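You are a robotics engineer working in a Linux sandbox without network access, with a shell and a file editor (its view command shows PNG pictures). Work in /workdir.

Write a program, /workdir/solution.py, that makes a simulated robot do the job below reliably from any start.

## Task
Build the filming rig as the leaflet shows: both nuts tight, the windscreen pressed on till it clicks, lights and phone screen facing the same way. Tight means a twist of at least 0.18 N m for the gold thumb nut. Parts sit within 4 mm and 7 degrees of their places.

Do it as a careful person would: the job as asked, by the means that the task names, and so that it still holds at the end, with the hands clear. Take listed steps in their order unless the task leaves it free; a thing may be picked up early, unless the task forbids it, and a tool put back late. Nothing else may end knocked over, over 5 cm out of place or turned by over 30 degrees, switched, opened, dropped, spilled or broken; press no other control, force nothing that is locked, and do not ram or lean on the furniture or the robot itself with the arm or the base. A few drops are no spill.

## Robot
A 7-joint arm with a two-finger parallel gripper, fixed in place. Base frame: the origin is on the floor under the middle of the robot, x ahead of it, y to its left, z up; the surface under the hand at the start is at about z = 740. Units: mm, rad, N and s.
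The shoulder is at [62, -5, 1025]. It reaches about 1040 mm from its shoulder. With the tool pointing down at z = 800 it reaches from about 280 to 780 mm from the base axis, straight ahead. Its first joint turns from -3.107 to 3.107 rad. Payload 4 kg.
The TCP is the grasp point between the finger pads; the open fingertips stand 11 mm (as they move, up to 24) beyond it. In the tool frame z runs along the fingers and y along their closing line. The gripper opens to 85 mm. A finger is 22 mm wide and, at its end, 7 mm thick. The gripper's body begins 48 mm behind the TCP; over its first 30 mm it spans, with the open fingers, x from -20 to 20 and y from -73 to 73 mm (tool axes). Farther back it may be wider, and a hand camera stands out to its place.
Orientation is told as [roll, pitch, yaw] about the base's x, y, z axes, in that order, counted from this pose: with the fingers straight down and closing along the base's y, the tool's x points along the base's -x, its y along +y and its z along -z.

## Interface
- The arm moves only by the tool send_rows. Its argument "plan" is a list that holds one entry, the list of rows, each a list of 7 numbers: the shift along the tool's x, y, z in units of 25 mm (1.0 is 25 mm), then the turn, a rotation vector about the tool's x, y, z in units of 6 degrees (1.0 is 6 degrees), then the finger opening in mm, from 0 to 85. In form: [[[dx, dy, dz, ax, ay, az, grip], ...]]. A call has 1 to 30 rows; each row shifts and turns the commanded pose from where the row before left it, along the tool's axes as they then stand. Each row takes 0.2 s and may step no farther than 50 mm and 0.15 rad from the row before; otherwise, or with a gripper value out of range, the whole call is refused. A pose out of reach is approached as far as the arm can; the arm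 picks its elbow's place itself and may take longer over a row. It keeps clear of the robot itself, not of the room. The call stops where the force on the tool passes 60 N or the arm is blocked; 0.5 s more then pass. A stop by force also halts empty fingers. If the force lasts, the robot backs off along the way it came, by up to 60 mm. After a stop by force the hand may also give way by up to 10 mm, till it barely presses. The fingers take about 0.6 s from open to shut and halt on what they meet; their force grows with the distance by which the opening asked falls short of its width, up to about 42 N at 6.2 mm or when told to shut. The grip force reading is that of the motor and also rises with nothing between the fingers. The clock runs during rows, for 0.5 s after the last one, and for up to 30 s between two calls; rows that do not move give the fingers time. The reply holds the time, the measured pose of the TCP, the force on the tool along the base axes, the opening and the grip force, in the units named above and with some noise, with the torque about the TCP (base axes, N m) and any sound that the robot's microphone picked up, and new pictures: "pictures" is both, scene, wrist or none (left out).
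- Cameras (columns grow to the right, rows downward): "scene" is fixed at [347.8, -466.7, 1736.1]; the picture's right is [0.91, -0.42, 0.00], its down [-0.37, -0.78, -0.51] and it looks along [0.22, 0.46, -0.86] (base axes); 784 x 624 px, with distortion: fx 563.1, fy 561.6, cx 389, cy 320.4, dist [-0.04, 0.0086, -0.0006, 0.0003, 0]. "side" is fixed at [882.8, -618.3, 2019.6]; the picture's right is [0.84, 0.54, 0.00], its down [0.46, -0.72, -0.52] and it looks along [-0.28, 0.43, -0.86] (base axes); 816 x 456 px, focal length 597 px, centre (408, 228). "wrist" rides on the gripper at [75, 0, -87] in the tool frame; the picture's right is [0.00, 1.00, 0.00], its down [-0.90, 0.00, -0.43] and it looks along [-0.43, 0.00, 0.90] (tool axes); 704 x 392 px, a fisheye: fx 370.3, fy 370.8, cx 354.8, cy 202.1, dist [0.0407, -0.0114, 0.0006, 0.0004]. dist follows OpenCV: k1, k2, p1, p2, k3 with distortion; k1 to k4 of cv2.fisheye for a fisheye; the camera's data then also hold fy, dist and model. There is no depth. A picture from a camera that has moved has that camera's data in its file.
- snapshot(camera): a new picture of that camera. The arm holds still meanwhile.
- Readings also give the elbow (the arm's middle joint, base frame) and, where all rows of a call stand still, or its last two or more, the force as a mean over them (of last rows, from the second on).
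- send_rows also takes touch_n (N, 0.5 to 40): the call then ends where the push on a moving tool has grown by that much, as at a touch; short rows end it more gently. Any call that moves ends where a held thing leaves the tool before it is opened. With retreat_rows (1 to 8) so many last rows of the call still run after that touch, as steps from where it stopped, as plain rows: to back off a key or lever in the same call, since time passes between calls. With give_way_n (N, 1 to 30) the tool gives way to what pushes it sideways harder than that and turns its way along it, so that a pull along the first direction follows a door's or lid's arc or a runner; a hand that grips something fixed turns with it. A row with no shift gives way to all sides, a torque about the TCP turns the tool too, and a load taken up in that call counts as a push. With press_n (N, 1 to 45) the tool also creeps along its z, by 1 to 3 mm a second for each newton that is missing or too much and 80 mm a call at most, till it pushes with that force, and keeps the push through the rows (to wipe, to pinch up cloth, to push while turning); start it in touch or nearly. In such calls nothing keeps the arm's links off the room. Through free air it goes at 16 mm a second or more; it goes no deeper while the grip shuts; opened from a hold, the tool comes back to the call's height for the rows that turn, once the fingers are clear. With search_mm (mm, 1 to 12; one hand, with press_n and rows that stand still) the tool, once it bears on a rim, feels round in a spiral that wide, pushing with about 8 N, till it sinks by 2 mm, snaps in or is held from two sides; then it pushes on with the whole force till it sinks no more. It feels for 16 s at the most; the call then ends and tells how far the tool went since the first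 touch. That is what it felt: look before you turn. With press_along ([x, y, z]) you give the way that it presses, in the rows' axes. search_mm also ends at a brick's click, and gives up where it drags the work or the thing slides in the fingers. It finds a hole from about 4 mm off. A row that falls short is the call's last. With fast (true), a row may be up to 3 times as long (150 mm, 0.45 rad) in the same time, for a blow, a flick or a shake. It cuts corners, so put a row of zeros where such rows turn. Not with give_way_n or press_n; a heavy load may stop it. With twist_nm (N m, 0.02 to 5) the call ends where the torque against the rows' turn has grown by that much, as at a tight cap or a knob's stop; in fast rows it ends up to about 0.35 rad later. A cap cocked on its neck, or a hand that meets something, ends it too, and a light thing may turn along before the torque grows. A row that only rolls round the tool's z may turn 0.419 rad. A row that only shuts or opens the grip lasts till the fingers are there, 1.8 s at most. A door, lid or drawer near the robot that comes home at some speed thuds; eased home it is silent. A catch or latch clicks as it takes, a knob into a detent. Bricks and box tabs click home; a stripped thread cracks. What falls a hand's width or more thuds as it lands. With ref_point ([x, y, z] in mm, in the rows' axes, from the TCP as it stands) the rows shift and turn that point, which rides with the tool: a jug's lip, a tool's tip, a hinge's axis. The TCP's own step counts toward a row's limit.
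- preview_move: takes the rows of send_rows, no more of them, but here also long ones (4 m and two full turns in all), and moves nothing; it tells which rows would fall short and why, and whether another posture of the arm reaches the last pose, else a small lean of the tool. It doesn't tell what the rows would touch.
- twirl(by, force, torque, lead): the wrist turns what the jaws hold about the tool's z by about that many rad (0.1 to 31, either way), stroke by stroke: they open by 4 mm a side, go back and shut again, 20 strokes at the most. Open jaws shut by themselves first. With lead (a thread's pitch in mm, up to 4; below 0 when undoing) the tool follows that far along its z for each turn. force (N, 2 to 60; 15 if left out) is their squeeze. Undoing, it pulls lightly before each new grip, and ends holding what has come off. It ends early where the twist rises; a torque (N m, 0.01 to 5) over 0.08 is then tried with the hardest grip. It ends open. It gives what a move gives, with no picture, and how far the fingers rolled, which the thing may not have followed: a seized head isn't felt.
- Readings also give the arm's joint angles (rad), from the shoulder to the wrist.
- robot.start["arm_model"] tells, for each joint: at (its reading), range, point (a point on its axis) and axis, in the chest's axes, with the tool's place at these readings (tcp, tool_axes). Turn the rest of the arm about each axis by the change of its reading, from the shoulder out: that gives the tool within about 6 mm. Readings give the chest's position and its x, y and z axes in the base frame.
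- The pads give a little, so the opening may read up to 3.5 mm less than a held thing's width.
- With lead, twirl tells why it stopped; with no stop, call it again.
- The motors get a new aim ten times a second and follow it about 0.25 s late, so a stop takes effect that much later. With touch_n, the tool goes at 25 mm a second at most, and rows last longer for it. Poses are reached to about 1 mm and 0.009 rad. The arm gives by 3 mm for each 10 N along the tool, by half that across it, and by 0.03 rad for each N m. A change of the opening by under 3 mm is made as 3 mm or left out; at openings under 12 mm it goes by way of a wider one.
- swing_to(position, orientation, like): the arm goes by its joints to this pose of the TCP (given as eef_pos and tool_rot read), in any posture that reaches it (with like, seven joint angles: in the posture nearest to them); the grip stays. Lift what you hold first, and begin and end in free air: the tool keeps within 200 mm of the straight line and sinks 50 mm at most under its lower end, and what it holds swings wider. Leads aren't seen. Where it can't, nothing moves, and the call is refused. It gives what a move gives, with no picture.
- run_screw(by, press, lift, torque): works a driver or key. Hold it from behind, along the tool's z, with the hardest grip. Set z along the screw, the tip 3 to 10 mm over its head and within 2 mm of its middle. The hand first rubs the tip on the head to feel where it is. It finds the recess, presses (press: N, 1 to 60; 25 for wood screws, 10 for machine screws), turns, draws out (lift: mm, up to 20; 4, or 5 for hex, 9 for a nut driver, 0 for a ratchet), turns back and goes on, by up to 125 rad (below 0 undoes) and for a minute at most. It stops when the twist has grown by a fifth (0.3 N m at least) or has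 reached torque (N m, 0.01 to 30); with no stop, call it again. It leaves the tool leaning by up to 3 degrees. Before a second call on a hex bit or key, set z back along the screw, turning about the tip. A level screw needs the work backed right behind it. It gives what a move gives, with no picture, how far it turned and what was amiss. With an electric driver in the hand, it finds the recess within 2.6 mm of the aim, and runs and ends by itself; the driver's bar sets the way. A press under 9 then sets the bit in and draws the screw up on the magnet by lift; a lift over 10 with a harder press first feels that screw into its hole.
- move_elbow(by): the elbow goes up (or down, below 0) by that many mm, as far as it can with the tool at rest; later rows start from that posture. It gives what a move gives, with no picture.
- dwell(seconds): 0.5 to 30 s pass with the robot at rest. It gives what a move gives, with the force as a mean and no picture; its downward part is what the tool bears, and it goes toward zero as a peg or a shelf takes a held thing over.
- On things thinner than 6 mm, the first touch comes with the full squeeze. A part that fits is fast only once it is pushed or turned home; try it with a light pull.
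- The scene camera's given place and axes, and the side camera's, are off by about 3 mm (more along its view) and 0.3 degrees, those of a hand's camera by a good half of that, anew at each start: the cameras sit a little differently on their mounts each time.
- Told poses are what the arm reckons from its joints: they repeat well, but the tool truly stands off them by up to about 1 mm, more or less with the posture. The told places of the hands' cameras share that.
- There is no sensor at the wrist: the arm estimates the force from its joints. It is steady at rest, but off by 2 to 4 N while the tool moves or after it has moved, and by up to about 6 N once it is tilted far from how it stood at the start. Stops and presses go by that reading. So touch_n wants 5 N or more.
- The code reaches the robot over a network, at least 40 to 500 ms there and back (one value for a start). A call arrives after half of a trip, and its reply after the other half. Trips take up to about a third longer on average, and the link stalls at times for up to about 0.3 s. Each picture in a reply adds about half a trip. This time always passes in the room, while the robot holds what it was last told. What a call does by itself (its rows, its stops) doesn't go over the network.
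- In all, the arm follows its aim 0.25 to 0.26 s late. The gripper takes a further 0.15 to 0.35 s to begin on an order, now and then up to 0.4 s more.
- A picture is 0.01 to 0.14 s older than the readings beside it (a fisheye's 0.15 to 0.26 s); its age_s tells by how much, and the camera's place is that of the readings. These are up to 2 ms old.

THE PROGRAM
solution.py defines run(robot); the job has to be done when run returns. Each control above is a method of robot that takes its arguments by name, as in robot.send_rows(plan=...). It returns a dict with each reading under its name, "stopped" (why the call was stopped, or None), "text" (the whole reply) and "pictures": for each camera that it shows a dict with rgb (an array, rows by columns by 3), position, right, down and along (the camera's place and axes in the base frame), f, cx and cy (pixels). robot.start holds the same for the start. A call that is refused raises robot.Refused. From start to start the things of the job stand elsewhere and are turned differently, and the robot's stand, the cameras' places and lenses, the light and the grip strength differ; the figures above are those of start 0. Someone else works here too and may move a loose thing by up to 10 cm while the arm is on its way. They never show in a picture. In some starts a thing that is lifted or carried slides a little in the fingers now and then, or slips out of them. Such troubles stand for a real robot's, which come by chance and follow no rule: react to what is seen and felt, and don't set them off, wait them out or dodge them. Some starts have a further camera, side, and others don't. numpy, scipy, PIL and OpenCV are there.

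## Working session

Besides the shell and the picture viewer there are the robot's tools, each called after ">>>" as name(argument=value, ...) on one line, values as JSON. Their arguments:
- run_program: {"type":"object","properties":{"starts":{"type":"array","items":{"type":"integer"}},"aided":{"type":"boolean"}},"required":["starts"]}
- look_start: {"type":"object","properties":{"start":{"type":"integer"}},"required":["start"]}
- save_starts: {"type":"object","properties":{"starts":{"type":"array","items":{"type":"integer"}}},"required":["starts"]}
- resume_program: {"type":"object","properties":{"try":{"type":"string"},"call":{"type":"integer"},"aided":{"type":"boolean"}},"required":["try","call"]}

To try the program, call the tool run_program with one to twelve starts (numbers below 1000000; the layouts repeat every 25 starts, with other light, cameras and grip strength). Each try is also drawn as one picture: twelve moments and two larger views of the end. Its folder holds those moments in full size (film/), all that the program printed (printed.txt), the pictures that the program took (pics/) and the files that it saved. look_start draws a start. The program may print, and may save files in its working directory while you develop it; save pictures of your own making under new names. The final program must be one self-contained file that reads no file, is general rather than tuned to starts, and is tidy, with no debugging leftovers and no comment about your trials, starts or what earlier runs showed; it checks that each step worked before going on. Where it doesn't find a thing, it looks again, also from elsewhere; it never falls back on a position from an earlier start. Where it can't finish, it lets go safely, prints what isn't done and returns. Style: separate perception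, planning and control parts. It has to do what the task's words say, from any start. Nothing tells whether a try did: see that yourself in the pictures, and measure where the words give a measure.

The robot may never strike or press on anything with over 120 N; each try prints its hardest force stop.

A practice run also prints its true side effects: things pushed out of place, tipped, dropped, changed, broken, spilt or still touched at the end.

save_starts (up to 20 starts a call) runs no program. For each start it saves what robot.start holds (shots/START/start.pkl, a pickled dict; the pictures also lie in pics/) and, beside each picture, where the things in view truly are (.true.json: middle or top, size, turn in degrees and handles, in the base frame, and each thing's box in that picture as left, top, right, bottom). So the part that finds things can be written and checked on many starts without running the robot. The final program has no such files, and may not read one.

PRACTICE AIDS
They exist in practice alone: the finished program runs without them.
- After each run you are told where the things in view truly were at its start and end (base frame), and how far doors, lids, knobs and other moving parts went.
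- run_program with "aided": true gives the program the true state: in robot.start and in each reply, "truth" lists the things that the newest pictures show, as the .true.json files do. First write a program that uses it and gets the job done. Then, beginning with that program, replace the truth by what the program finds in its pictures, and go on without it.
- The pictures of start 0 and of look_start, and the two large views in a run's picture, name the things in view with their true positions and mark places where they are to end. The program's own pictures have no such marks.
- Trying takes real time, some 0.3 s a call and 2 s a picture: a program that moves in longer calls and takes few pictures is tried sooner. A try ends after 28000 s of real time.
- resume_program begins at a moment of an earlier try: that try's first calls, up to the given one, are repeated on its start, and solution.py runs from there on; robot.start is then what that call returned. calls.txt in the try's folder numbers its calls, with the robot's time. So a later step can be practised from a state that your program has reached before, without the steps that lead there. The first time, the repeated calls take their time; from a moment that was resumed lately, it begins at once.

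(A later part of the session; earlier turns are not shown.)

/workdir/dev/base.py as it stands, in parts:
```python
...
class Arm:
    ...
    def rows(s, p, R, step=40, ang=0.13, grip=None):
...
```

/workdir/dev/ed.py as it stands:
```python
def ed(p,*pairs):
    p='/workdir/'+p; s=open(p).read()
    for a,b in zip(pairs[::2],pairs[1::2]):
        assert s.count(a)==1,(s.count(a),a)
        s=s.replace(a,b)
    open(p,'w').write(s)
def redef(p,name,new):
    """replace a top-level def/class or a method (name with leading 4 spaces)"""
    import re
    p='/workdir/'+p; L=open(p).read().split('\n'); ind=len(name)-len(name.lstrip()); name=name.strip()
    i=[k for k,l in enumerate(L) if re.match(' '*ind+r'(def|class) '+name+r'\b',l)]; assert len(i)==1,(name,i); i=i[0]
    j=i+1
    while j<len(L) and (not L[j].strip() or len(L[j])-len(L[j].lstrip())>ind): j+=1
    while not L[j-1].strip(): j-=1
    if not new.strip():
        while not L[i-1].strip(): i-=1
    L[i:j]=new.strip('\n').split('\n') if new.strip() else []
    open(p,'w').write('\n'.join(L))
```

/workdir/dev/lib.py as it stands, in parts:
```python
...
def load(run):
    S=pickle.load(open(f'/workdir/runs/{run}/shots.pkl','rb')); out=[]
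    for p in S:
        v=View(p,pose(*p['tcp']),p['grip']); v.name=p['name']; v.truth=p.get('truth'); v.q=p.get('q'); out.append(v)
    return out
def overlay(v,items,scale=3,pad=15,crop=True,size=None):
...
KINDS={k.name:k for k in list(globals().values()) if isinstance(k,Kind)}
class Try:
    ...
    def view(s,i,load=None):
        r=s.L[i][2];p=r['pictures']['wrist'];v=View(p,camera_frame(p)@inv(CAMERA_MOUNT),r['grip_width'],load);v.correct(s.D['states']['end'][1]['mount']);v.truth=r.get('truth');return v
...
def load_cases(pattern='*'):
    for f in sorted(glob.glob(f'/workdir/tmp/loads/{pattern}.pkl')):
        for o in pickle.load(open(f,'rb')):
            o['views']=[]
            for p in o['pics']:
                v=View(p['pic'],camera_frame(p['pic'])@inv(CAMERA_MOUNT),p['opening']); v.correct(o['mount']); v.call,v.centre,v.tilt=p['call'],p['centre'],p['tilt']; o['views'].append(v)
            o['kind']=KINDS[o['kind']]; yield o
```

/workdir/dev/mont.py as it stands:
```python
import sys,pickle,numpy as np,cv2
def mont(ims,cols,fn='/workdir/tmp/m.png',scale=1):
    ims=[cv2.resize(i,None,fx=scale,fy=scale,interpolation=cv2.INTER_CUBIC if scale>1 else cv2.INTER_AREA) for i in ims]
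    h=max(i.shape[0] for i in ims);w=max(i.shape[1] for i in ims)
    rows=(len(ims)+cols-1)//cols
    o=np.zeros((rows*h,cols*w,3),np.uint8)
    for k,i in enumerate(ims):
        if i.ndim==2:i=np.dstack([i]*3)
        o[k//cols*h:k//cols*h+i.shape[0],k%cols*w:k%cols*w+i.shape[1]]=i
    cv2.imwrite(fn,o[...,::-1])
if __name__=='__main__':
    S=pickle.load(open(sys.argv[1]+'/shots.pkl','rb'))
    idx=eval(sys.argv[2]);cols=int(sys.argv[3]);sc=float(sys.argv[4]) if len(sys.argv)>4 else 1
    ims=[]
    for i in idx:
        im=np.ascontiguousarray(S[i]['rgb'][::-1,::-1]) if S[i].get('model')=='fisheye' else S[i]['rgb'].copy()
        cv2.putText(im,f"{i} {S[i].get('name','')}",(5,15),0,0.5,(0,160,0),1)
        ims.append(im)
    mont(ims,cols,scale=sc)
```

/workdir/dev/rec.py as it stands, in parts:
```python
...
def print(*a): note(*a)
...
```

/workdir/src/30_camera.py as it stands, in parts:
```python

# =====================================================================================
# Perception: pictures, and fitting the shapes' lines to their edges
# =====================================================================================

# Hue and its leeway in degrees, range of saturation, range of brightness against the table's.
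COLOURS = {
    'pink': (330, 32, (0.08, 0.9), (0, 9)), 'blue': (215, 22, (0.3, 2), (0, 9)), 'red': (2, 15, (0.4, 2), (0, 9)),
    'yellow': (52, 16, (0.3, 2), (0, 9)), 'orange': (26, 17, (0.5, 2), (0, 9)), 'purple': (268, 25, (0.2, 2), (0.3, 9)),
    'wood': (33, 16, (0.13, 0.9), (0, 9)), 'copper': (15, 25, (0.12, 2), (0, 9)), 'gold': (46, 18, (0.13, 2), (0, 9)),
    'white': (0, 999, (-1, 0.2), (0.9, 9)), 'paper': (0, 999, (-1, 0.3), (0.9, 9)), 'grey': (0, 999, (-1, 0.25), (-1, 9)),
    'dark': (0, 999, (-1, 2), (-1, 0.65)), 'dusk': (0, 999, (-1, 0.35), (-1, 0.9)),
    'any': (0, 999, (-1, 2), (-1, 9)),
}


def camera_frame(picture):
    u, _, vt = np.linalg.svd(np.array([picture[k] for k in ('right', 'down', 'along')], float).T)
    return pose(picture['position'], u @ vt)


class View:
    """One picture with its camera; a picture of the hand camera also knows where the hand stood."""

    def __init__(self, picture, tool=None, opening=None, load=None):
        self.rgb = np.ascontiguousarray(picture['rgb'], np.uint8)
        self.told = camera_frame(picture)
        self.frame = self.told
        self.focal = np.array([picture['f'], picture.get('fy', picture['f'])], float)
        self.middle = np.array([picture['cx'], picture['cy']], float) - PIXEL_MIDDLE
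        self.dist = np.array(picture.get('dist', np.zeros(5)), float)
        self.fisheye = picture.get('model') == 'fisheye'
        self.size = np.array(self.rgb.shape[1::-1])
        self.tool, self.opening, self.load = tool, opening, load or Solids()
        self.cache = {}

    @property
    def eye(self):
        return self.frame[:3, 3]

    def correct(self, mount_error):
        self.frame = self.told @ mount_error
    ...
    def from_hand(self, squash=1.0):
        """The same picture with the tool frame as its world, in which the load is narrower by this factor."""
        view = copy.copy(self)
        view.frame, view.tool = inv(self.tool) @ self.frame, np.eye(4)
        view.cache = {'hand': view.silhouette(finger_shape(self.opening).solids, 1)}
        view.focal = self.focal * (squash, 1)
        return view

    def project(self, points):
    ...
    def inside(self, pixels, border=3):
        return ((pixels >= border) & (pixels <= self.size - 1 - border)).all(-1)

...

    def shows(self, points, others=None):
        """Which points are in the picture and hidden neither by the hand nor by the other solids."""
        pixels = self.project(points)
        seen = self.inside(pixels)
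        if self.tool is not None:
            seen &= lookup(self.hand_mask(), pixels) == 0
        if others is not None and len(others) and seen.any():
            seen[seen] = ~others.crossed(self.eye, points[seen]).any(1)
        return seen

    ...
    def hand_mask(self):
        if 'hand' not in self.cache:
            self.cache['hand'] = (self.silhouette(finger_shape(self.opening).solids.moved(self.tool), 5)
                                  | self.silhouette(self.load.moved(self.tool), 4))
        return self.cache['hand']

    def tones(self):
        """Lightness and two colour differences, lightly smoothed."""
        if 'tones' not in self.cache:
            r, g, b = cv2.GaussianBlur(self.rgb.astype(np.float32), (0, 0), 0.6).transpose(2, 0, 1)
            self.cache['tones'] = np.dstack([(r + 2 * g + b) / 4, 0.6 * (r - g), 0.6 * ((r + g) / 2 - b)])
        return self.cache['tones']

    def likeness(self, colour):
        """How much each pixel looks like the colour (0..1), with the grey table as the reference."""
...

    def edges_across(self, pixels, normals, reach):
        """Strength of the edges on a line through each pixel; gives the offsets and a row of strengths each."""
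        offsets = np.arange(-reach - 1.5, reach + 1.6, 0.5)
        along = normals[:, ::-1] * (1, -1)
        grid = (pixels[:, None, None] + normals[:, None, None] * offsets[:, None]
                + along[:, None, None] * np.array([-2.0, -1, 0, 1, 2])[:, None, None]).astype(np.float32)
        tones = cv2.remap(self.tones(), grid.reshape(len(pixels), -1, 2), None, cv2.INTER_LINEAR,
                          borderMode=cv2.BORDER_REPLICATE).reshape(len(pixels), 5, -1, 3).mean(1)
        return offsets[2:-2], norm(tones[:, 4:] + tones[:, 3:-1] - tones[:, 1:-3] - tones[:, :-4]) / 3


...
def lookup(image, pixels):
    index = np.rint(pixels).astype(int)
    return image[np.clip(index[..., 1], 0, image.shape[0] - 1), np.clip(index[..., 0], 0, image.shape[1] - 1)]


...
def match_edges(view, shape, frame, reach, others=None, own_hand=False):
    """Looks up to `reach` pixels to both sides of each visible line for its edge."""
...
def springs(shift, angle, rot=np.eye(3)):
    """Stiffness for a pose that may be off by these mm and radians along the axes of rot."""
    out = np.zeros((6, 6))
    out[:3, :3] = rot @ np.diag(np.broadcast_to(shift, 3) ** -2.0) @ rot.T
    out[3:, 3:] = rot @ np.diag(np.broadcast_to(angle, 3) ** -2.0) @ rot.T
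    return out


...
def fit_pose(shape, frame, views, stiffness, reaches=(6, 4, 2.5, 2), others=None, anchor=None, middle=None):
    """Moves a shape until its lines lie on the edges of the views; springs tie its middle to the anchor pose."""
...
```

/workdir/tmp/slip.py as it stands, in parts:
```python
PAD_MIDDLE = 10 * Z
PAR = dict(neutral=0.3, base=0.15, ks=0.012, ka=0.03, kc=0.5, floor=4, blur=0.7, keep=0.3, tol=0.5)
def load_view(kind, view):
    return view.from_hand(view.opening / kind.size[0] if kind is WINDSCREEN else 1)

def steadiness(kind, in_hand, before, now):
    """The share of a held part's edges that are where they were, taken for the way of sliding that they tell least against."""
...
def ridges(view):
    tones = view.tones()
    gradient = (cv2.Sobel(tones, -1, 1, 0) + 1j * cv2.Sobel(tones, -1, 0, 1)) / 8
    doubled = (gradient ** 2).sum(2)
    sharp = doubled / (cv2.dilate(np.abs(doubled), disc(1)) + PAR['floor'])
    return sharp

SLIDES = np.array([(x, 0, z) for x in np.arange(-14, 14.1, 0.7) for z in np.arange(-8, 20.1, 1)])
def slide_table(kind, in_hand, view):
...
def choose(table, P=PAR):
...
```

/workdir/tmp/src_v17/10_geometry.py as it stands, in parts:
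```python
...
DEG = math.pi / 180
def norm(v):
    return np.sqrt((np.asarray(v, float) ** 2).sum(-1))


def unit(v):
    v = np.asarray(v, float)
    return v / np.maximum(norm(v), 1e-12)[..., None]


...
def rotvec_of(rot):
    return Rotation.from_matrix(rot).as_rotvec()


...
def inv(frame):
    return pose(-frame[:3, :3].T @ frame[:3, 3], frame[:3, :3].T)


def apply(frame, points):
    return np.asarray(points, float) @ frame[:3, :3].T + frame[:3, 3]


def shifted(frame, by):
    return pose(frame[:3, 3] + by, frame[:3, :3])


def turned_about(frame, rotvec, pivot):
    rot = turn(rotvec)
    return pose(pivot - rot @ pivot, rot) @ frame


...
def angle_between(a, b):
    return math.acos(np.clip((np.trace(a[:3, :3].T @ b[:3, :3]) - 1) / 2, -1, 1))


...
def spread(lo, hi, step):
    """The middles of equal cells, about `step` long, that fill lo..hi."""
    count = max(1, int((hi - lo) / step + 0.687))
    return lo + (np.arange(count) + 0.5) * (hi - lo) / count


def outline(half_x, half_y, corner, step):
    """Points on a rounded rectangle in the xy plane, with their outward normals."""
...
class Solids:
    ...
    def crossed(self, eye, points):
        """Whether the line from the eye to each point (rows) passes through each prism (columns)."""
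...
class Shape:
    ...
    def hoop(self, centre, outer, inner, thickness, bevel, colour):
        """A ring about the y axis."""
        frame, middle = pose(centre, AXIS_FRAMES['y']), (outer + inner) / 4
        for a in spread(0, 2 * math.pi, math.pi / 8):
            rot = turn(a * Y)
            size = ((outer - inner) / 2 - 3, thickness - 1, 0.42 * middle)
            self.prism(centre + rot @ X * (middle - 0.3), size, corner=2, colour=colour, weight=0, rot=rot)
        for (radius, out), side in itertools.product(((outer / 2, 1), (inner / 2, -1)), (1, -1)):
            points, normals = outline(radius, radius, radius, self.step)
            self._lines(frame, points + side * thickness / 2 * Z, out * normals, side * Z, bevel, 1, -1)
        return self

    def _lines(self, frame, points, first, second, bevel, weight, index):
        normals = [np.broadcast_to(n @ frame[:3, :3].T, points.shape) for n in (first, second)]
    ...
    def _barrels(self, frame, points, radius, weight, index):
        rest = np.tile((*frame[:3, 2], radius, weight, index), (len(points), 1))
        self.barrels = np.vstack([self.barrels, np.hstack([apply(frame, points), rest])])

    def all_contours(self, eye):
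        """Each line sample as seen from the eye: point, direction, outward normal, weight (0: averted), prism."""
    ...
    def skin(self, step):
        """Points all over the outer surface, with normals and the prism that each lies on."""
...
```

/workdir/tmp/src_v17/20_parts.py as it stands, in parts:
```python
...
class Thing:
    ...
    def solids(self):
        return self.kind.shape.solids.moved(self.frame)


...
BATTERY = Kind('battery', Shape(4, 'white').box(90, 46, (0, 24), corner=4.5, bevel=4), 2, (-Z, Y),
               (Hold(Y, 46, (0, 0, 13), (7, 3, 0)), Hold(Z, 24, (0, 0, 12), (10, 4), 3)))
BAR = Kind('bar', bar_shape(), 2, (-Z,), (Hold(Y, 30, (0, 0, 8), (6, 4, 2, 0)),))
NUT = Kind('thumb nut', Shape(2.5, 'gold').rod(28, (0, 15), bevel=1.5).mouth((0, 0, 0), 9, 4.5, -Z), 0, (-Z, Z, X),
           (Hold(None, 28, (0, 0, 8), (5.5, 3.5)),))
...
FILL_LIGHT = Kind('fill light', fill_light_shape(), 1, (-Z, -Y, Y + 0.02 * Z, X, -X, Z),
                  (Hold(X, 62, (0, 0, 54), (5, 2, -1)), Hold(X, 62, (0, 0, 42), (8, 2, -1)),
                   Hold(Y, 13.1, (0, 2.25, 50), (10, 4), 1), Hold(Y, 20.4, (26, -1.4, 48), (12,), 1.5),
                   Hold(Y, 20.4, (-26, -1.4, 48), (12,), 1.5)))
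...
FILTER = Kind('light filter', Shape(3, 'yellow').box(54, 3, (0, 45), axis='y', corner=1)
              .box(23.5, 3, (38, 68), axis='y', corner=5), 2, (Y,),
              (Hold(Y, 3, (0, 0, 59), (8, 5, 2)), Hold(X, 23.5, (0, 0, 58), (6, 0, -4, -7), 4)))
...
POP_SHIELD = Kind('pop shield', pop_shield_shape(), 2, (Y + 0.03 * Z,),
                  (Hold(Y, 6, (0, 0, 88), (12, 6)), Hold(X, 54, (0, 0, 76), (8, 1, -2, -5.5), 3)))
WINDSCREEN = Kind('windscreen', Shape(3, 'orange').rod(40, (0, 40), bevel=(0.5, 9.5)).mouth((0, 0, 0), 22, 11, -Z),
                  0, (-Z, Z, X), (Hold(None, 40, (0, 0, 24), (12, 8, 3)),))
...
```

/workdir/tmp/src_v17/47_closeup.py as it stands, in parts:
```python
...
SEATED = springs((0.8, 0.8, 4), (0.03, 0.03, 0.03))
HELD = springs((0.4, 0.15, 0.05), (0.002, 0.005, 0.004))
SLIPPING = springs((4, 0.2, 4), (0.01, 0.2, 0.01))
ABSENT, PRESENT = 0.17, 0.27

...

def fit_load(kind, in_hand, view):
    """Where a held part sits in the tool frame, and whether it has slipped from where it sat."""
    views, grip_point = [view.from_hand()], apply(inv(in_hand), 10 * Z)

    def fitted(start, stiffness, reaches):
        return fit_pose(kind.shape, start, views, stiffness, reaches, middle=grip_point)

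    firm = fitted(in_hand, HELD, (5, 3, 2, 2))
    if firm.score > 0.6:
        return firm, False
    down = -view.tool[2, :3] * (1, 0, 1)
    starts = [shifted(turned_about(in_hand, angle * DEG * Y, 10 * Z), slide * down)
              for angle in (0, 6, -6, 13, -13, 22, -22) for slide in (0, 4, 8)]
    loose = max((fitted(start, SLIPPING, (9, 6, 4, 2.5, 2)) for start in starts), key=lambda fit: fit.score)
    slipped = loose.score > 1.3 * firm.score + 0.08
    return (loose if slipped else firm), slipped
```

```bash
cd /workdir && export OMP_NUM_THREADS=1 OPENBLAS_NUM_THREADS=1; cat > tmp/b.py <<'P'
exec(open('/workdir/dev/lib.py').read()); exec(open('/workdir/tmp/slip.py').read())
rng=np.random.default_rng(int(sys.argv[2])); out=[]; t0=time.time()
for o in load_cases(sys.argv[1]):
    k=o['kind']; V=[load_view(k,v) for v in o['views']]
    T=fit_pose(k.shape,o['in_hand'],V[:1],HELD,(4,3,2,2),middle=apply(inv(o['in_hand']),PAD_MIDDLE)).frame
    for v in V[1:3]:
        st=steadiness(k,T,V[0],v); name='%s:%d'%(o['run'][-2:],v.call)
        if st<.25:
            out.append(dict(kind=k.name,name=name,mode='real',prior=T,true=T,d=v.centre-V[0].centre if v.centre is not None and V[0].centre is not None else None,table=slide_table(k,T,v))); continue
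        for mode in ('slide','turn'):
            a=rng.uniform(-2,2); s=rng.uniform(3,13)*np.array([math.sin(a),0,math.cos(a)]); ang=0
            if mode=='turn': s*=.3; ang=rng.choice([-1,1])*rng.uniform(4,16)
            P=turned_about(shifted(T,-s),-ang*DEG*Y,PAD_MIDDLE)
            out.append(dict(kind=k.name,name=name,mode=mode,prior=P,true=T,table=slide_table(k,P,v)))
pickle.dump(out,open(f'/workdir/tmp/tab{sys.argv[2]}.pkl','wb')); print(len(out),time.time()-t0)
P
python3 tmp/b.py '017_start5[012]' 0 & python3 tmp/b.py '017_start5[34567]' 1; wait
cat > tmp/c.py <<'P'
exec(open('/workdir/dev/lib.py').read()); exec(open('/workdir/tmp/slip.py').read())
C=sum((pickle.load(open(f'/workdir/tmp/tab{i}.pkl','rb')) for i in (0,1)),[])
def err(c,P):
    a,s=choose(c['table'],P); F=shifted(turned_about(c['prior'],a*DEG*Y,PAD_MIDDLE),s); k=KINDS[c['kind']]; foot=k.skin[:,2].min()*Z
    e=(apply(F,foot)-apply(c['true'],foot))@c['true'][:3,:3]
    return norm(e[:2]),abs(e[2]),angle_between(F,c['true'])/DEG
def rate(P,show=False):
    R={}
    for c in C:
        if c['mode']=='real': continue
        e=err(c,P); R.setdefault((c['kind'],c['mode']),[]).append(e[0]<2 and e[1]<5 and e[2]<4.5)
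    if show:
        for k in dict.fromkeys(k for k,m in R): print('%-18s'%k,*['%s %d/%d'%(m,sum(R[k,m]),len(R[k,m])) for m in ('slide','turn')])
    return [np.mean(sum((v for (k,m),v in R.items() if m==mm),[])) for mm in ('slide','turn')]
P=dict(PAR,pw=0,zs=1,ap=1); val=lambda P:np.dot(rate(P),(3,1))/4
best=val(P); print(best)
for rep in range(2):
  for key,vals in dict(ka=(.003,.006,.012,.02,.04),ks=(.001,.003,.006,.012),neutral=(0,.1,.2,.3,.4),base=(.03,.08,.15,.3),kc=(0,.15,.3,.6),pw=(0,.25,.5),ap=(.6,.8,1)).items():
    for x in vals:
        v=val({**P,key:x})
        if v>best: best=v;P[key]=x
print(best,P,rate(P,True))
for c in C:
    if c['mode']=='real': print(c['kind'],c['name'],*choose(c['table'],P),'truth',c['d'].round() if c['d'] is not None else None)
P
time python3 tmp/c.py
```

```text
141 39.418227195739746
145 39.64271378517151
0.7598425196850394
battery            slide 12/12 turn 11/12
bar                slide 12/12 turn 12/12
thumb nut          slide 27/28 turn 24/28
microphone mount   slide 11/11 turn 10/11
fill light         slide 10/10 turn 6/10
phone cradle       slide 9/9 turn 8/9
ring light         slide 9/10 turn 0/10
microphone         slide 10/10 turn 6/10
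phone              slide 6/9 turn 7/9
light filter       slide 6/7 turn 2/7
pop shield         slide 4/5 turn 1/5
windscreen         slide 2/4 turn 0/4
0.8681102362204725 {'neutral': 0.2, 'base': 0.08, 'ks': 0.006, 'ka': 0.012, 'kc': 0.15, 'floor': 4, 'blur': 0.7, 'keep': 0.3, 'tol': 0.5, 'pw': 0.5, 'zs': 1, 'ap': 0.8} [np.float64(0.9291338582677166), np.float64(0.6850393700787402)]
fill light 50:198 0 [-0.7  0.   2. ] truth [-0. -0. -0.]
fill light 51:255 0 [0.7 0.  0. ] truth [0. 2. 0.]
fill light 51:257 0 [0.7 0.  0. ] truth [0. 2. 1.]
phone cradle 51:282 0 [-0.  0.  0.] truth [0. 1. 0.]
phone 51:364 10 [0.7 0.  1. ] truth [-2. -1. -1.]
fill light 52:51 2 [-2.1  0.   2. ] truth [ 0. -2.  4.]
bar 52:141 0 [0.7 0.  2. ] truth [-0.  0.  2.]
bar 52:143 0 [0.7 0.  2. ] truth [-0.  0.  3.]
microphone mount 52:227 0 [ 0.7  0.  -1. ] truth [2. 1. 1.]
phone cradle 52:313 0 [-0.  0.  6.] truth [1. 0. 7.]
phone cradle 52:315 0 [-0.  0.  6.] truth [-0.  0.  6.]
light filter 52:434 0 [-1.4  0.  15. ] truth [-3. -1. 15.]
light filter 52:436 0 [4.9 0.  7. ] truth [-2.  1. 14.]
fill light 53:187 4 [-0.7  0.   3. ] truth [4. 0. 3.]
fill light 53:189 4 [-0.7  0.   3. ] truth [ 4. -1.  2.]
pop shield 53:362 0 [-0.  0.  7.] truth [ 1. -0.  8.]
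pop shield 53:364 0 [-0.  0.  7.] truth [1. 1. 8.]
windscreen 53:395 0 [-0.  0.  0.] truth [-0. -1. -0.]
windscreen 53:397 2 [-0.  0.  0.] truth [-1. -1. -0.]
fill light 54:110 4 [-0.7  0.   2. ] truth [2. 0. 4.]
fill light 54:114 4 [-0.7  0.   2. ] truth [ 2. -1.  4.]
microphone mount 54:232 0 [-0.7  0.   0. ] truth [-3.  1. -1.]
microphone mount 54:234 0 [-0.7  0.   0. ] truth [-2. -0. -1.]
fill light 54:274 14 [-4.9  0.   8. ] truth [ 1.  1. -1.]
fill light 54:276 14 [-4.9  0.   9. ] truth [ 1.  1. -0.]
ring light 54:356 0 [-6.3  0.  -2. ] truth [-7.  3.  2.]
ring light 54:358 0 [-6.3  0.   1. ] truth [-8.  3.  1.]
battery 55:70 0 [ 0.7  0.  -1. ] truth [ 1.  1. -1.]
battery 55:72 0 [-0.  0.  0.] truth [ 1.  1. -1.]
light filter 55:368 0 [-0.  0.  0.] truth [0. 0. 0.]
pop shield 55:403 -2 [-0.  0.  1.] truth [ 0. -1.  1.]
fill light 56:76 0 [-0.  0.  4.] truth [ 1. -0.  2.]
real	0m2.436s
user	0m2.374s
sys	0m0.060s
```

```bash
cd /workdir && export OMP_NUM_THREADS=1 OPENBLAS_NUM_THREADS=1; cat >> tmp/slip.py <<'P'

class Outline:
    def __init__(self, kind, in_hand, view):
        self.kind, self.step = kind, kind.shape.step
        count = len(kind.shape.all_contours(view.eye)[0])
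        self.offset, self.worth = np.zeros((count, 3)), np.full(count, 0.5)
        m = match_edges(view, kind.shape, in_hand, 3)
        if m:
            self.offset[m.number] = m.slope * ((m.trust > 0.3) * m.gap / norm(m.slope) ** 2)[:, None] @ in_hand[:3, :3]
            self.worth[m.number] = 0.4 + 0.6 * m.trust
    def contours(self, eye):
        point, along, out, weight, number = self.kind.shape.contours(eye)
        return point + self.offset[number], along, out, weight * self.worth[number], number

def terms(outline, frame, view, slides):
    kind = outline.kind
    if 'ridges' not in view.cache:
        r = ridges(view); view.cache['ridges'] = np.dstack([r.real, r.imag]).astype(np.float32)
    free = np.pad(view.hand_mask()[2:-2, 2:-2] == 0, 2)
    eye = apply(inv(frame), view.eye)
    points, along, _, weight, _ = outline.contours(eye)
    points, along = apply(frame, points), along @ frame[:3, :3].T
    flow = view.flow(points)[1]
    run = np.einsum('nij,nj->ni', flow, along)
    normals = unit(run[:, ::-1] * (-1, 1))
    weight = weight * np.minimum(norm(run) * kind.shape.step / 4, 1)
    sens = norm(np.einsum('ni,nij->nj', normals, flow)[:, ::2]) / 3
    pixels = view.project(points + slides[:, None]).astype(np.float32)
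    hits = np.maximum((cv2.remap(view.cache['ridges'], pixels, None, cv2.INTER_LINEAR) @ (1, 1j) * (normals @ (1, -1j)) ** 2).real, 0)
    seen = lookup(free, pixels)
    facing = np.random.default_rng(0).permutation(len(kind.skin))[:200]
    facing = facing[(unit(eye - kind.skin[facing]) * kind.normals[facing]).sum(1) > 0.15]
    facing = facing[~kind.shape.solids.crossed(eye, kind.skin[facing] + 1.5 * kind.normals[facing]).any(1)]
    spots = view.project(apply(frame, kind.skin[facing]) + slides[:, None])
    wrong = sum(((1 - lookup(view.likeness(c), spots[:, kind.paint[facing] == c]).astype(float)) * lookup(free, spots[:, kind.paint[facing] == c])).sum(1) for c in np.unique(kind.paint[facing])) / max(len(facing), 1) + np.zeros(len(slides))
    return np.array([(hits * seen) @ weight, (hits * seen) @ (weight * sens), seen @ weight, seen @ (weight * sens), wrong], np.float32).T

FINE = np.array([(x, 0, z) for x in np.linspace(-.5, .5, 7) for z in np.linspace(-.75, .75, 7)])
def slide_table(outline, in_hand, view):
    out = []
    for angle in (0, 1.5, -1.5, 3, -3, 5, -5, 7, -7, 9, -9, 12, -12, 15, -15, 19, -19, 24, -24):
        frame = turned_about(in_hand, angle * DEG * Y, PAD_MIDDLE)
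        t = terms(outline, frame, view, SLIDES)
        s = t @ (0.08, 1, -0.016, -0.2, 0)
        if not angle: total = (t @ (0, 0, .08, 1, 0)).max(); out.append(np.r_[0, 0, 0, 0, terms(outline, frame, view, np.zeros((1, 3)))[0]])
        s = s / math.sqrt(20 * total) - .15 * t[:, 4] - 0.006 * norm(SLIDES)
        for _ in range(5 if not angle else 3):
            c = SLIDES[s.argmax()]; s[norm(SLIDES - c) < 2] = -9
            f = terms(outline, frame, view, c + FINE); j = (f @ (0.08, 1, -0.016, -0.2, 0)).argmax()
            out.append(np.r_[angle, c + FINE[j], f[j]])
    return np.array(out)

def choose(t, P=PAR):
    hit, amount = P['base'] * t[:, 4] + t[:, 5], P['base'] * t[:, 6] + t[:, 7]
    total = amount[t[:, 0] == 0].max()
    score = (hit - P['neutral'] * amount) / total * (total / 20) ** P.get('pw', 0) - P['kc'] * t[:, 8]
    score = score - P['ks'] * norm(t[:, 1:4]) - P['ka'] * np.abs(t[:, 0]) ** P.get('ap', 1) - P.get('up', 0) * np.maximum(-t[:, 3], 0)
    score[0] += P.get('bonus', 0)
    i = score.argmax()
    return t[i, 0], t[i, 1:4]
P
python3 - <<'P'
import sys; sys.path.insert(0,'dev')
from ed import *
ed('tmp/b.py',"    for v in V[1:3]:","    O=Outline(k,T,V[0])\n    for v in V[1:3]:","slide_table(k,T,v)","slide_table(O,T,v)","slide_table(k,P,v)","slide_table(O,P,v)","('slide','turn')","('slide','turn','none')","            P=turned","            if mode=='none': s*=0\n            P=turned")
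s=open('tmp/c.py').read().replace("('slide','turn')","('slide','turn','none')").replace("(3,1))/4","(3,1,6))/10").replace("P=dict(PAR,pw=0,zs=1,ap=1)","P=dict(PAR,pw=.5,ap=.8,neutral=.2,base=.08,ks=.006,ka=.012,kc=.15)").replace("ap=(.6,.8,1))","ap=(.6,.8,1),up=(0,.005,.01),bonus=(0,.02,.04))"); open('tmp/c.py','w').write(s)
P
python3 tmp/b.py '017_start5[012]' 0 & python3 tmp/b.py '017_start5[34567]' 1; wait; python3 tmp/c.py
```

```text
205 102.11226081848145
208 105.25363755226135
0.9598425196850393
battery            slide 12/12 turn 12/12 none 12/12
bar                slide 12/12 turn 12/12 none 12/12
thumb nut          slide 28/28 turn 25/28 none 28/28
microphone mount   slide 11/11 turn 10/11 none 11/11
fill light         slide 10/10 turn 9/10 none 10/10
phone cradle       slide 9/9 turn 9/9 none 9/9
ring light         slide 8/10 turn 4/10 none 10/10
microphone         slide 10/10 turn 6/10 none 10/10
phone              slide 9/9 turn 8/9 none 9/9
light filter       slide 7/7 turn 4/7 none 7/7
pop shield         slide 4/5 turn 1/5 none 4/5
windscreen         slide 4/4 turn 1/4 none 4/4
0.9677165354330709 {'neutral': 0.2, 'base': 0.03, 'ks': 0.006, 'ka': 0.012, 'kc': 0.15, 'floor': 4, 'blur': 0.7, 'keep': 0.3, 'tol': 0.5, 'pw': 0.5, 'ap': 0.8, 'up': 0.005} [np.float64(0.9763779527559056), np.float64(0.7952755905511811), np.float64(0.9921259842519685)]
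fill light 50:198 1.5 [-1.73  0.    3.75] truth [-0. -0. -0.]
fill light 51:255 0.0 [ 3.13  0.   -2.5 ] truth [0. 2. 0.]
fill light 51:257 0.0 [ 3.17  0.   -2.75] truth [0. 2. 1.]
phone cradle 51:282 0.0 [ 0.5  0.  -0.5] truth [0. 1. 0.]
phone 51:364 0.0 [-1.03  0.    1.75] truth [-2. -1. -1.]
fill light 52:51 1.5 [-3.    0.    3.75] truth [ 0. -2.  4.]
bar 52:141 0.0 [0.37 0.   2.25] truth [-0.  0.  2.]
bar 52:143 0.0 [0.37 0.   2.25] truth [-0.  0.  3.]
microphone mount 52:227 0.0 [ 0.53  0.   -0.75] truth [2. 1. 1.]
phone cradle 52:313 0.0 [-0.  0.  6.] truth [1. 0. 7.]
phone cradle 52:315 0.0 [-0.  0.  6.] truth [-0.  0.  6.]
light filter 52:434 0.0 [-1.4   0.   15.25] truth [-3. -1. 15.]
light filter 52:436 0.0 [0. 0. 0.] truth [-2.  1. 14.]
fill light 53:187 3.0 [0.33 0.   1.75] truth [4. 0. 3.]
fill light 53:189 3.0 [0.33 0.   1.75] truth [ 4. -1.  2.]
pop shield 53:362 -1.5 [4.37 0.   3.  ] truth [ 1. -0.  8.]
pop shield 53:364 -3.0 [6.47 0.   1.25] truth [1. 1. 8.]
windscreen 53:395 0.0 [ 1.03  0.   -1.5 ] truth [-0. -1. -0.]
windscreen 53:397 0.0 [ 0.17  0.   -0.75] truth [-1. -1. -0.]
fill light 54:110 3.0 [-1.23  0.    2.5 ] truth [2. 0. 4.]
fill light 54:114 5.0 [-0.17  0.    1.  ] truth [ 2. -1.  4.]
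microphone mount 54:232 0.0 [-0.37  0.   -0.25] truth [-3.  1. -1.]
microphone mount 54:234 0.0 [-0.37  0.   -0.25] truth [-2. -0. -1.]
fill light 54:274 0.0 [-0.53  0.    1.5 ] truth [ 1.  1. -1.]
fill light 54:276 0.0 [-0.53  0.    1.5 ] truth [ 1.  1. -0.]
ring light 54:356 0.0 [-6.47  0.    0.  ] truth [-7.  3.  2.]
ring light 54:358 0.0 [-6.63  0.   -0.5 ] truth [-8.  3.  1.]
battery 55:70 0.0 [ 0.7   0.   -0.75] truth [ 1.  1. -1.]
battery 55:72 0.0 [ 0.17  0.   -0.25] truth [ 1.  1. -1.]
light filter 55:368 0.0 [0. 0. 0.] truth [0. 0. 0.]
pop shield 55:403 -1.5 [ 0.7  0.  -1. ] truth [ 0. -1.  1.]
fill light 56:76 -1.5 [-0.87  0.    3.75] truth [ 1. -0.  2.]
```

```bash
cd /workdir && export OMP_NUM_THREADS=1 OPENBLAS_NUM_THREADS=1; cat > tmp/a.py <<'P'
exec(open('/workdir/dev/lib.py').read()); exec(open('/workdir/tmp/slip.py').read())
ims=[]
for run,kind,d in (('53',POP_SHIELD,(0,0,7.5)),('52',FILTER,(-1.4,0,15))):
    for o in load_cases('017_start'+run):
        if o['kind'] is kind:
            V=[load_view(kind,v) for v in o['views'][:3]]
            T=fit_pose(kind.shape,o['in_hand'],V[:1],HELD,(4,3,2,2),middle=apply(inv(o['in_hand']),PAD_MIDDLE)).frame
            O=Outline(kind,T,V[0])
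            for n,v in enumerate(V):
                F=shifted(T,np.array(d)*(n>0)); x0=int(v.project(np.array([0,0,20.]))[0])-20; y0=125 if kind is FILTER else 165
                im=cv2.resize(v.rgb[y0:y0+190,x0:x0+40],None,fx=4,fy=4,interpolation=cv2.INTER_CUBIC)
                r=ridges(v); h=np.maximum(-r.real,0)*(1-.7*v.hand_mask()); e=cv2.resize(np.dstack([(h*255).astype(np.uint8)]*3)[y0:y0+190,x0:x0+40],None,fx=4,fy=4,interpolation=cv2.INTER_NEAREST)
                p,a,_,w,_=O.contours(apply(inv(F),v.eye)); k=np.abs(a[:,1])>.9
                for q,ww in zip((v.project(apply(F,p[k]))-(x0,y0)+.5)*4,w[k]): cv2.circle(e,(int(q[0]),int(q[1])),2,(255,0,0) if ww>.6 else (0,160,255),-1)
                ims+=[im,e]
mont(ims,12,scale=.95)
P
python3 tmp/a.py
```

```text
(no output)
```

View /workdir/tmp/m.png

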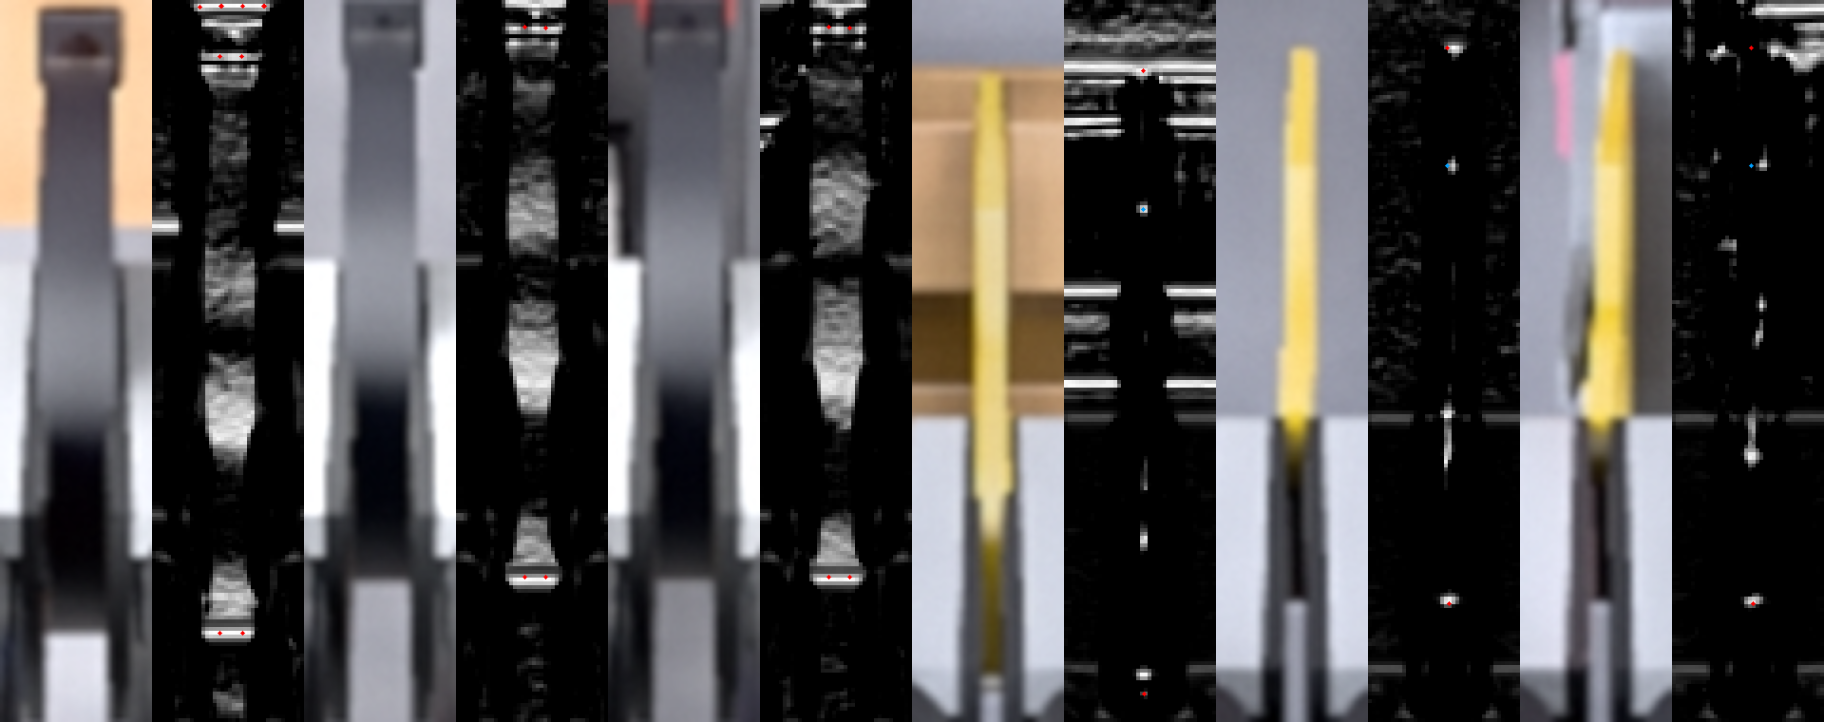

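```bash
cd /workdir && export OMP_NUM_THREADS=1 OPENBLAS_NUM_THREADS=1; python3 - <<'P'
import sys; sys.path.insert(0,'dev')
from ed import *
redef('src/47_closeup.py','fit_load','')
ed('src/47_closeup.py',"""HELD = springs((0.4, 0.15, 0.05), (0.002, 0.005, 0.004))
SLIPPING = springs((4, 0.2, 4), (0.01, 0.2, 0.01))
""","")
ed('src/30_camera.py',"    def edges_across(self",'''    def ridges(self):
        """How clearly each pixel lies on a sharp edge (0..1), across the columns and across the rows."""
        if 'ridges' not in self.cache:
            layers = []
            for dx, dy in ((1, 0), (0, 1)):
                power = (cv2.Sobel(self.tones(), -1, dx, dy) ** 2).sum(2) / 64
                near, wide = (np.ones((1 + n * dy, 1 + n * dx), np.uint8) for n in (2, 6))
                layers.append((power - cv2.erode(power, wide)) / (cv2.dilate(power, near) + 6))
            self.cache['ridges'] = np.dstack(layers)
        return self.cache['ridges']

    def edges_across(self''')
open('src/48_load.py','w').write('''
# =====================================================================================
# Perception: the part in the fingers
# =====================================================================================

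PAD_MIDDLE = 10 * Z
HELD = springs((0.4, 0.15, 0.05), (0.002, 0.005, 0.004))
SLID = springs((0.4, 0.2, 0.3), (0.006, 0.005, 0.006))
SLIDES = np.array([(x, 0, z) for x in np.linspace(-15, 15, 51) for z in range(-10, 21)])
FINE_SLIDES = np.array([(x, 0, z) for x in np.linspace(-0.4, 0.4, 5) for z in np.linspace(-0.6, 0.6, 5)])
PIVOTS = [0] + [side * angle for angle in (1.5, 3, 5, 7, 9, 12, 15, 19, 24, 30) for side in (1, -1)]


class Outline:
    """A held part's lines, corrected by what the picture taken at the grasp shows of them."""

    def __init__(self, kind, in_hand, view):
        self.kind, self.step = kind, kind.shape.step
        view = self.in_tool_frame(view)
        in_hand = self.settled(kind.shape, in_hand, view, HELD)
        count = len(kind.shape.all_contours(view.eye)[0])
        self.offset, self.worth = np.zeros((count, 3)), np.full(count, 0.5)
        found = match_edges(view, kind.shape, in_hand, 3)
        if found:
            gap = found.gap * (found.trust > 0.3) / norm(found.slope) ** 2
            self.offset[found.number] = gap[:, None] * found.slope @ in_hand[:3, :3]
            self.worth[found.number] = 0.4 + 0.6 * found.trust

    def in_tool_frame(self, view):
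        return view.from_hand(view.opening / self.kind.size[0] if self.kind is WINDSCREEN else 1)

    @staticmethod
    def settled(lines, in_hand, view, stiffness):
        return fit_pose(lines, in_hand, [view], stiffness, (4, 3, 2, 2), middle=apply(inv(in_hand), PAD_MIDDLE)).frame

    def contours(self, eye):
        point, along, out, weight, number = self.kind.shape.contours(eye)
        return point + self.offset[number], along, out, weight * self.worth[number], number

    def edge_support(self, view, frame, slides):
        """For each slide from this pose: how much of the lines lies on edges, and how much is in sight.
        A line counts by how far a slide moves it across itself."""
        points, along, _, weight, _ = self.contours(apply(inv(frame), view.eye))
        points = apply(frame, points)
        flow = view.flow(points)[1]
        run = np.einsum('nij,nj->ni', flow, along @ frame[:3, :3].T)
        normals = unit(run[:, ::-1] * (-1, 1))
        telling = 0.04 + norm(np.einsum('ni,nij->nj', normals, flow)[:, ::2]) / 3
        pixels = view.project(points + slides[:, None]).astype(np.float32)
        weight = weight * np.minimum(norm(run) * self.step / 4, 1) * telling * view.open_at(pixels)
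        hits = (cv2.remap(view.ridges(), pixels, None, cv2.INTER_LINEAR) * normals ** 2).sum(2)
        return (weight * (hits - 0.2)).sum(1), weight.sum(1)

    def off_colour(self, view, frame, slides):
        """For each slide from this pose: the share of the surface that is seen in a wrong colour."""
        kind, eye = self.kind, apply(inv(frame), view.eye)
        some = np.random.default_rng(0).permutation(len(kind.skin))[:150]
        some = some[(unit(eye - kind.skin[some]) * kind.normals[some]).sum(1) > 0.15]
        some = some[~kind.shape.solids.crossed(eye, kind.skin[some] + 1.5 * kind.normals[some]).any(1)]
        wrong = np.zeros(len(slides))
        for colour in np.unique(kind.paint[some]):
            pixels = view.project(apply(frame, kind.skin[some[kind.paint[some] == colour]]) + slides[:, None])
            wrong += ((1.0 - lookup(view.likeness(colour), pixels)) * view.open_at(pixels)).sum(1, dtype=float)
        return wrong / max(len(some), 1)

    def locate(self, in_hand, view, depth_felt=False):
        """Where the part sits in the tool frame now, and whether it has slid or turned from where it sat.
        If a touch has just told how far down it reaches, that is not doubted."""
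        down, view = -view.tool[2, :3], self.in_tool_frame(view)
        scale = math.sqrt(20 * self.edge_support(view, in_hand, SLIDES)[1].max() + 1)

        def merit(frame, slides, angle=0.0):
            sunk = slides @ down
            unlikely = (0.006 * norm(slides) + 0.005 * np.maximum(-sunk, 0) + 0.012 * abs(angle) ** 0.8
                        + 0.05 * depth_felt * sunk ** 2)
            return self.edge_support(view, frame, slides)[0] / scale - 0.15 * self.off_colour(view, frame, slides) - unlikely

        firm = self.settled(self, in_hand, view, HELD)
        best = merit(firm, np.zeros((1, 3)))[0]
        best, found = best + 0.02 + 0.06 * abs(best), None
        for angle in PIVOTS:
            frame = turned_about(in_hand, angle * DEG * Y, PAD_MIDDLE)
            coarse = merit(frame, SLIDES, angle)
            for _ in range(2 if angle else 8):
                slides = SLIDES[coarse.argmax()] + FINE_SLIDES
                coarse[norm(SLIDES - slides.mean(0)) < 1.5] = -np.inf
                fine = merit(frame, slides, angle)
                if fine.max() > best:
                    best, found = fine.max(), shifted(frame, slides[fine.argmax()])
        return (firm, False) if found is None else (self.settled(self, found, view, SLID), True)
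''')
ed('src/30_camera.py','''        pixels = self.project(points)
        seen = self.inside(pixels)
        if self.tool is not None:
            seen &= lookup(self.hand_mask(), pixels) == 0
''','''        seen = self.open_at(self.project(points))
''',"    def shows(self",'''    def open_at(self, pixels):
        """Which pixels are in the picture and not covered by the hand."""
        return self.inside(pixels) & (lookup(self.hand_mask(), pixels) == 0)

    def shows(self''')
P
cat > tmp/b.py <<'P'
exec(open('/workdir/dev/lib.py').read())
rng=np.random.default_rng(1); R={}; t0=time.time(); n=0
def err(k,F,T):
    foot=k.skin[:,2].min()*Z; e=(apply(F,foot)-apply(T,foot))@T[:3,:3]
    return norm(e[:2])<2 and abs(e[2])<5 and angle_between(F,T)/DEG<4.5
for o in load_cases(sys.argv[1]):
    k=o['kind']; V=o['views']; O=Outline(k,o['in_hand'],V[0]); T=O.settled(O,o['in_hand'],O.in_tool_frame(V[0]),HELD)
    for v in V[1:3]:
        F,sl=O.locate(o['in_hand'],v); n+=1
        d=v.centre-V[0].centre if v.centre is not None and V[0].centre is not None else np.zeros(3)
        if sl or norm(d)>3.5: print(k.name,o['run'][-2:],v.call,sl,(apply(F,k.middle)-apply(T,k.middle)).round(1),(rotvec_of(F[:3,:3]@T[:3,:3].T)/DEG).round(1),'truth',d.round())
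        elif len(sys.argv)>2 and k not in (NUT,BAR,BATTERY):
            a=rng.uniform(-2,2); s=rng.uniform(3,13)*np.array([math.sin(a),0,math.cos(a)])
            R.setdefault(k.name,[]).append(err(k,O.locate(shifted(T,-s),v)[0],T)); n+=1
print({k:'%d/%d'%(sum(v),len(v)) for k,v in R.items()},(time.time()-t0)/n)
P
python3 tmp/b.py '017_start5[012]' 0 & python3 tmp/b.py '017_start5[34567]' 1; wait
```

```text
battery 53 55 True [ 0.3 -0.  -0.5] [ 0. -0. -0.] truth [ 0. -0. -0.]
fill light 53 187 True [ 1.9 -0.1  1.6] [ 0.1  3.1 -0.1] truth [4. 0. 3.]
fill light 53 189 True [ 1.9 -0.1  1.5] [ 0.1  3.  -0. ] truth [ 4. -1.  2.]
pop shield 53 362 True [-1.  -0.1  7.3] [ 0.1 -1.6  0.1] truth [ 1. -0.  8.]
pop shield 53 364 True [-0.1 -0.1  7.3] [ 0.2 -0.   0.1] truth [1. 1. 8.]
windscreen 53 395 True [ 0.9 -0.  -1.3] [-0.  0. -0.] truth [-0. -1. -0.]
fill light 54 110 True [-0.9 -0.   2.9] [-0.   3.3  0. ] truth [2. 0. 4.]
fill light 54 114 True [-0.8 -0.   2.9] [-0.   3.3 -0.1] truth [ 2. -1.  4.]
fill light 54 274 True [ 0.1 -0.1  0.5] [ 0.   3.  -0.1] truth [ 1.  1. -1.]
fill light 54 276 True [-0.5 -0.   1.5] [-0.1  0.1 -0.1] truth [ 1.  1. -0.]
ring light 54 356 False [ 0.1  0.2 -0. ] [-0.1  0.   0.4] truth [-7.  3.  2.]
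ring light 54 358 True [-0.9  0.4 -3. ] [-0.2  0.   0.4] truth [-8.  3.  1.]
pop shield 55 403 True [-0.7 -0.3 -0.8] [ 0.3 -1.5  0. ] truth [ 0. -1.  1.]
fill light 56 76 True [-1.1 -0.2  2.9] [ 0.  -1.5  0.1] truth [ 1. -0.  2.]
{'fill light': '5/5', 'microphone mount': '6/6', 'phone cradle': '6/6', 'ring light': '3/4', 'microphone': '4/4', 'phone': '4/4', 'light filter': '4/4', 'windscreen': '3/3', 'pop shield': '0/1'} 0.848823601458253
fill light 50 198 True [-1.1  0.   3. ] [-0.1  0.1 -0.1] truth [-0. -0. -0.]
fill light 51 257 True [ 4.3  0.  -4.1] [-0.1  0.6  0. ] truth [0. 2. 1.]
fill light 52 51 True [-2.1  0.   3.9] [ 0.   1.6 -0. ] truth [ 0. -2.  4.]
bar 52 141 True [0.4 0.  2.2] [-0.  0. -0.] truth [-0.  0.  2.]
bar 52 143 True [0.4 0.  2.2] [-0.  0. -0.] truth [-0.  0.  3.]
phone cradle 52 313 True [-0.   0.1  6.1] [-0.3 -0.1 -0.1] truth [1. 0. 7.]
phone cradle 52 315 True [-0.1  0.1  6.1] [-0.3 -0.1  0. ] truth [-0.  0.  6.]
light filter 52 434 True [-1.5  0.5 15.4] [-0.2  0.   0.2] truth [-3. -1. 15.]
light filter 52 436 True [5.1 1.1 5.6] [-0.6  1.6  0.6] truth [-2.  1. 14.]
{'microphone mount': '8/8', 'fill light': '6/6', 'phone cradle': '4/4', 'ring light': '5/6', 'microphone': '5/6', 'phone': '4/6', 'light filter': '4/4', 'pop shield': '4/4', 'windscreen': '2/2'} 0.8722945558346384
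```

```bash
cd /workdir && export OMP_NUM_THREADS=1 OPENBLAS_NUM_THREADS=1; python3 - <<'P'
import sys; sys.path.insert(0,'dev')
from ed import *
ed('src/10_geometry.py',"""out * normals, side * Z, bevel, 1, -1)
        return self
""","""out * normals, side * Z, bevel, 1, -1)
        self._barrels(frame, spread(bevel - thickness / 2, thickness / 2 - bevel, self.step)[:, None] * Z, outer / 2, 1, -1)
        return self
""")
P
cat > tmp/a.py <<'P'
exec(open('/workdir/dev/lib.py').read())
ims=[]
for run,kind,call in (('50',FILL_LIGHT,198),('51',FILL_LIGHT,257),('54',FILL_LIGHT,274)):
    for o in load_cases('017_start'+run):
        if o['kind'] is kind and (not call or call in [v.call for v in o['views']]):
            O=Outline(kind,o['in_hand'],o['views'][0]); T=O.settled(O,o['in_hand'],O.in_tool_frame(o['views'][0]),HELD)
            for v in [o['views'][0]]+[v for v in o['views'] if v.call==call]:
                im=overlay(v.from_hand(),[(O,T)],size=560,pad=16); cv2.putText(im,run+':%d'%v.call,(2,10),0,.4,(255,0,0),1); ims.append(im)
mont(ims[::2]+ims[1::2],3,scale=1)
P
python3 tmp/a.py
```

```text
(no output)
```

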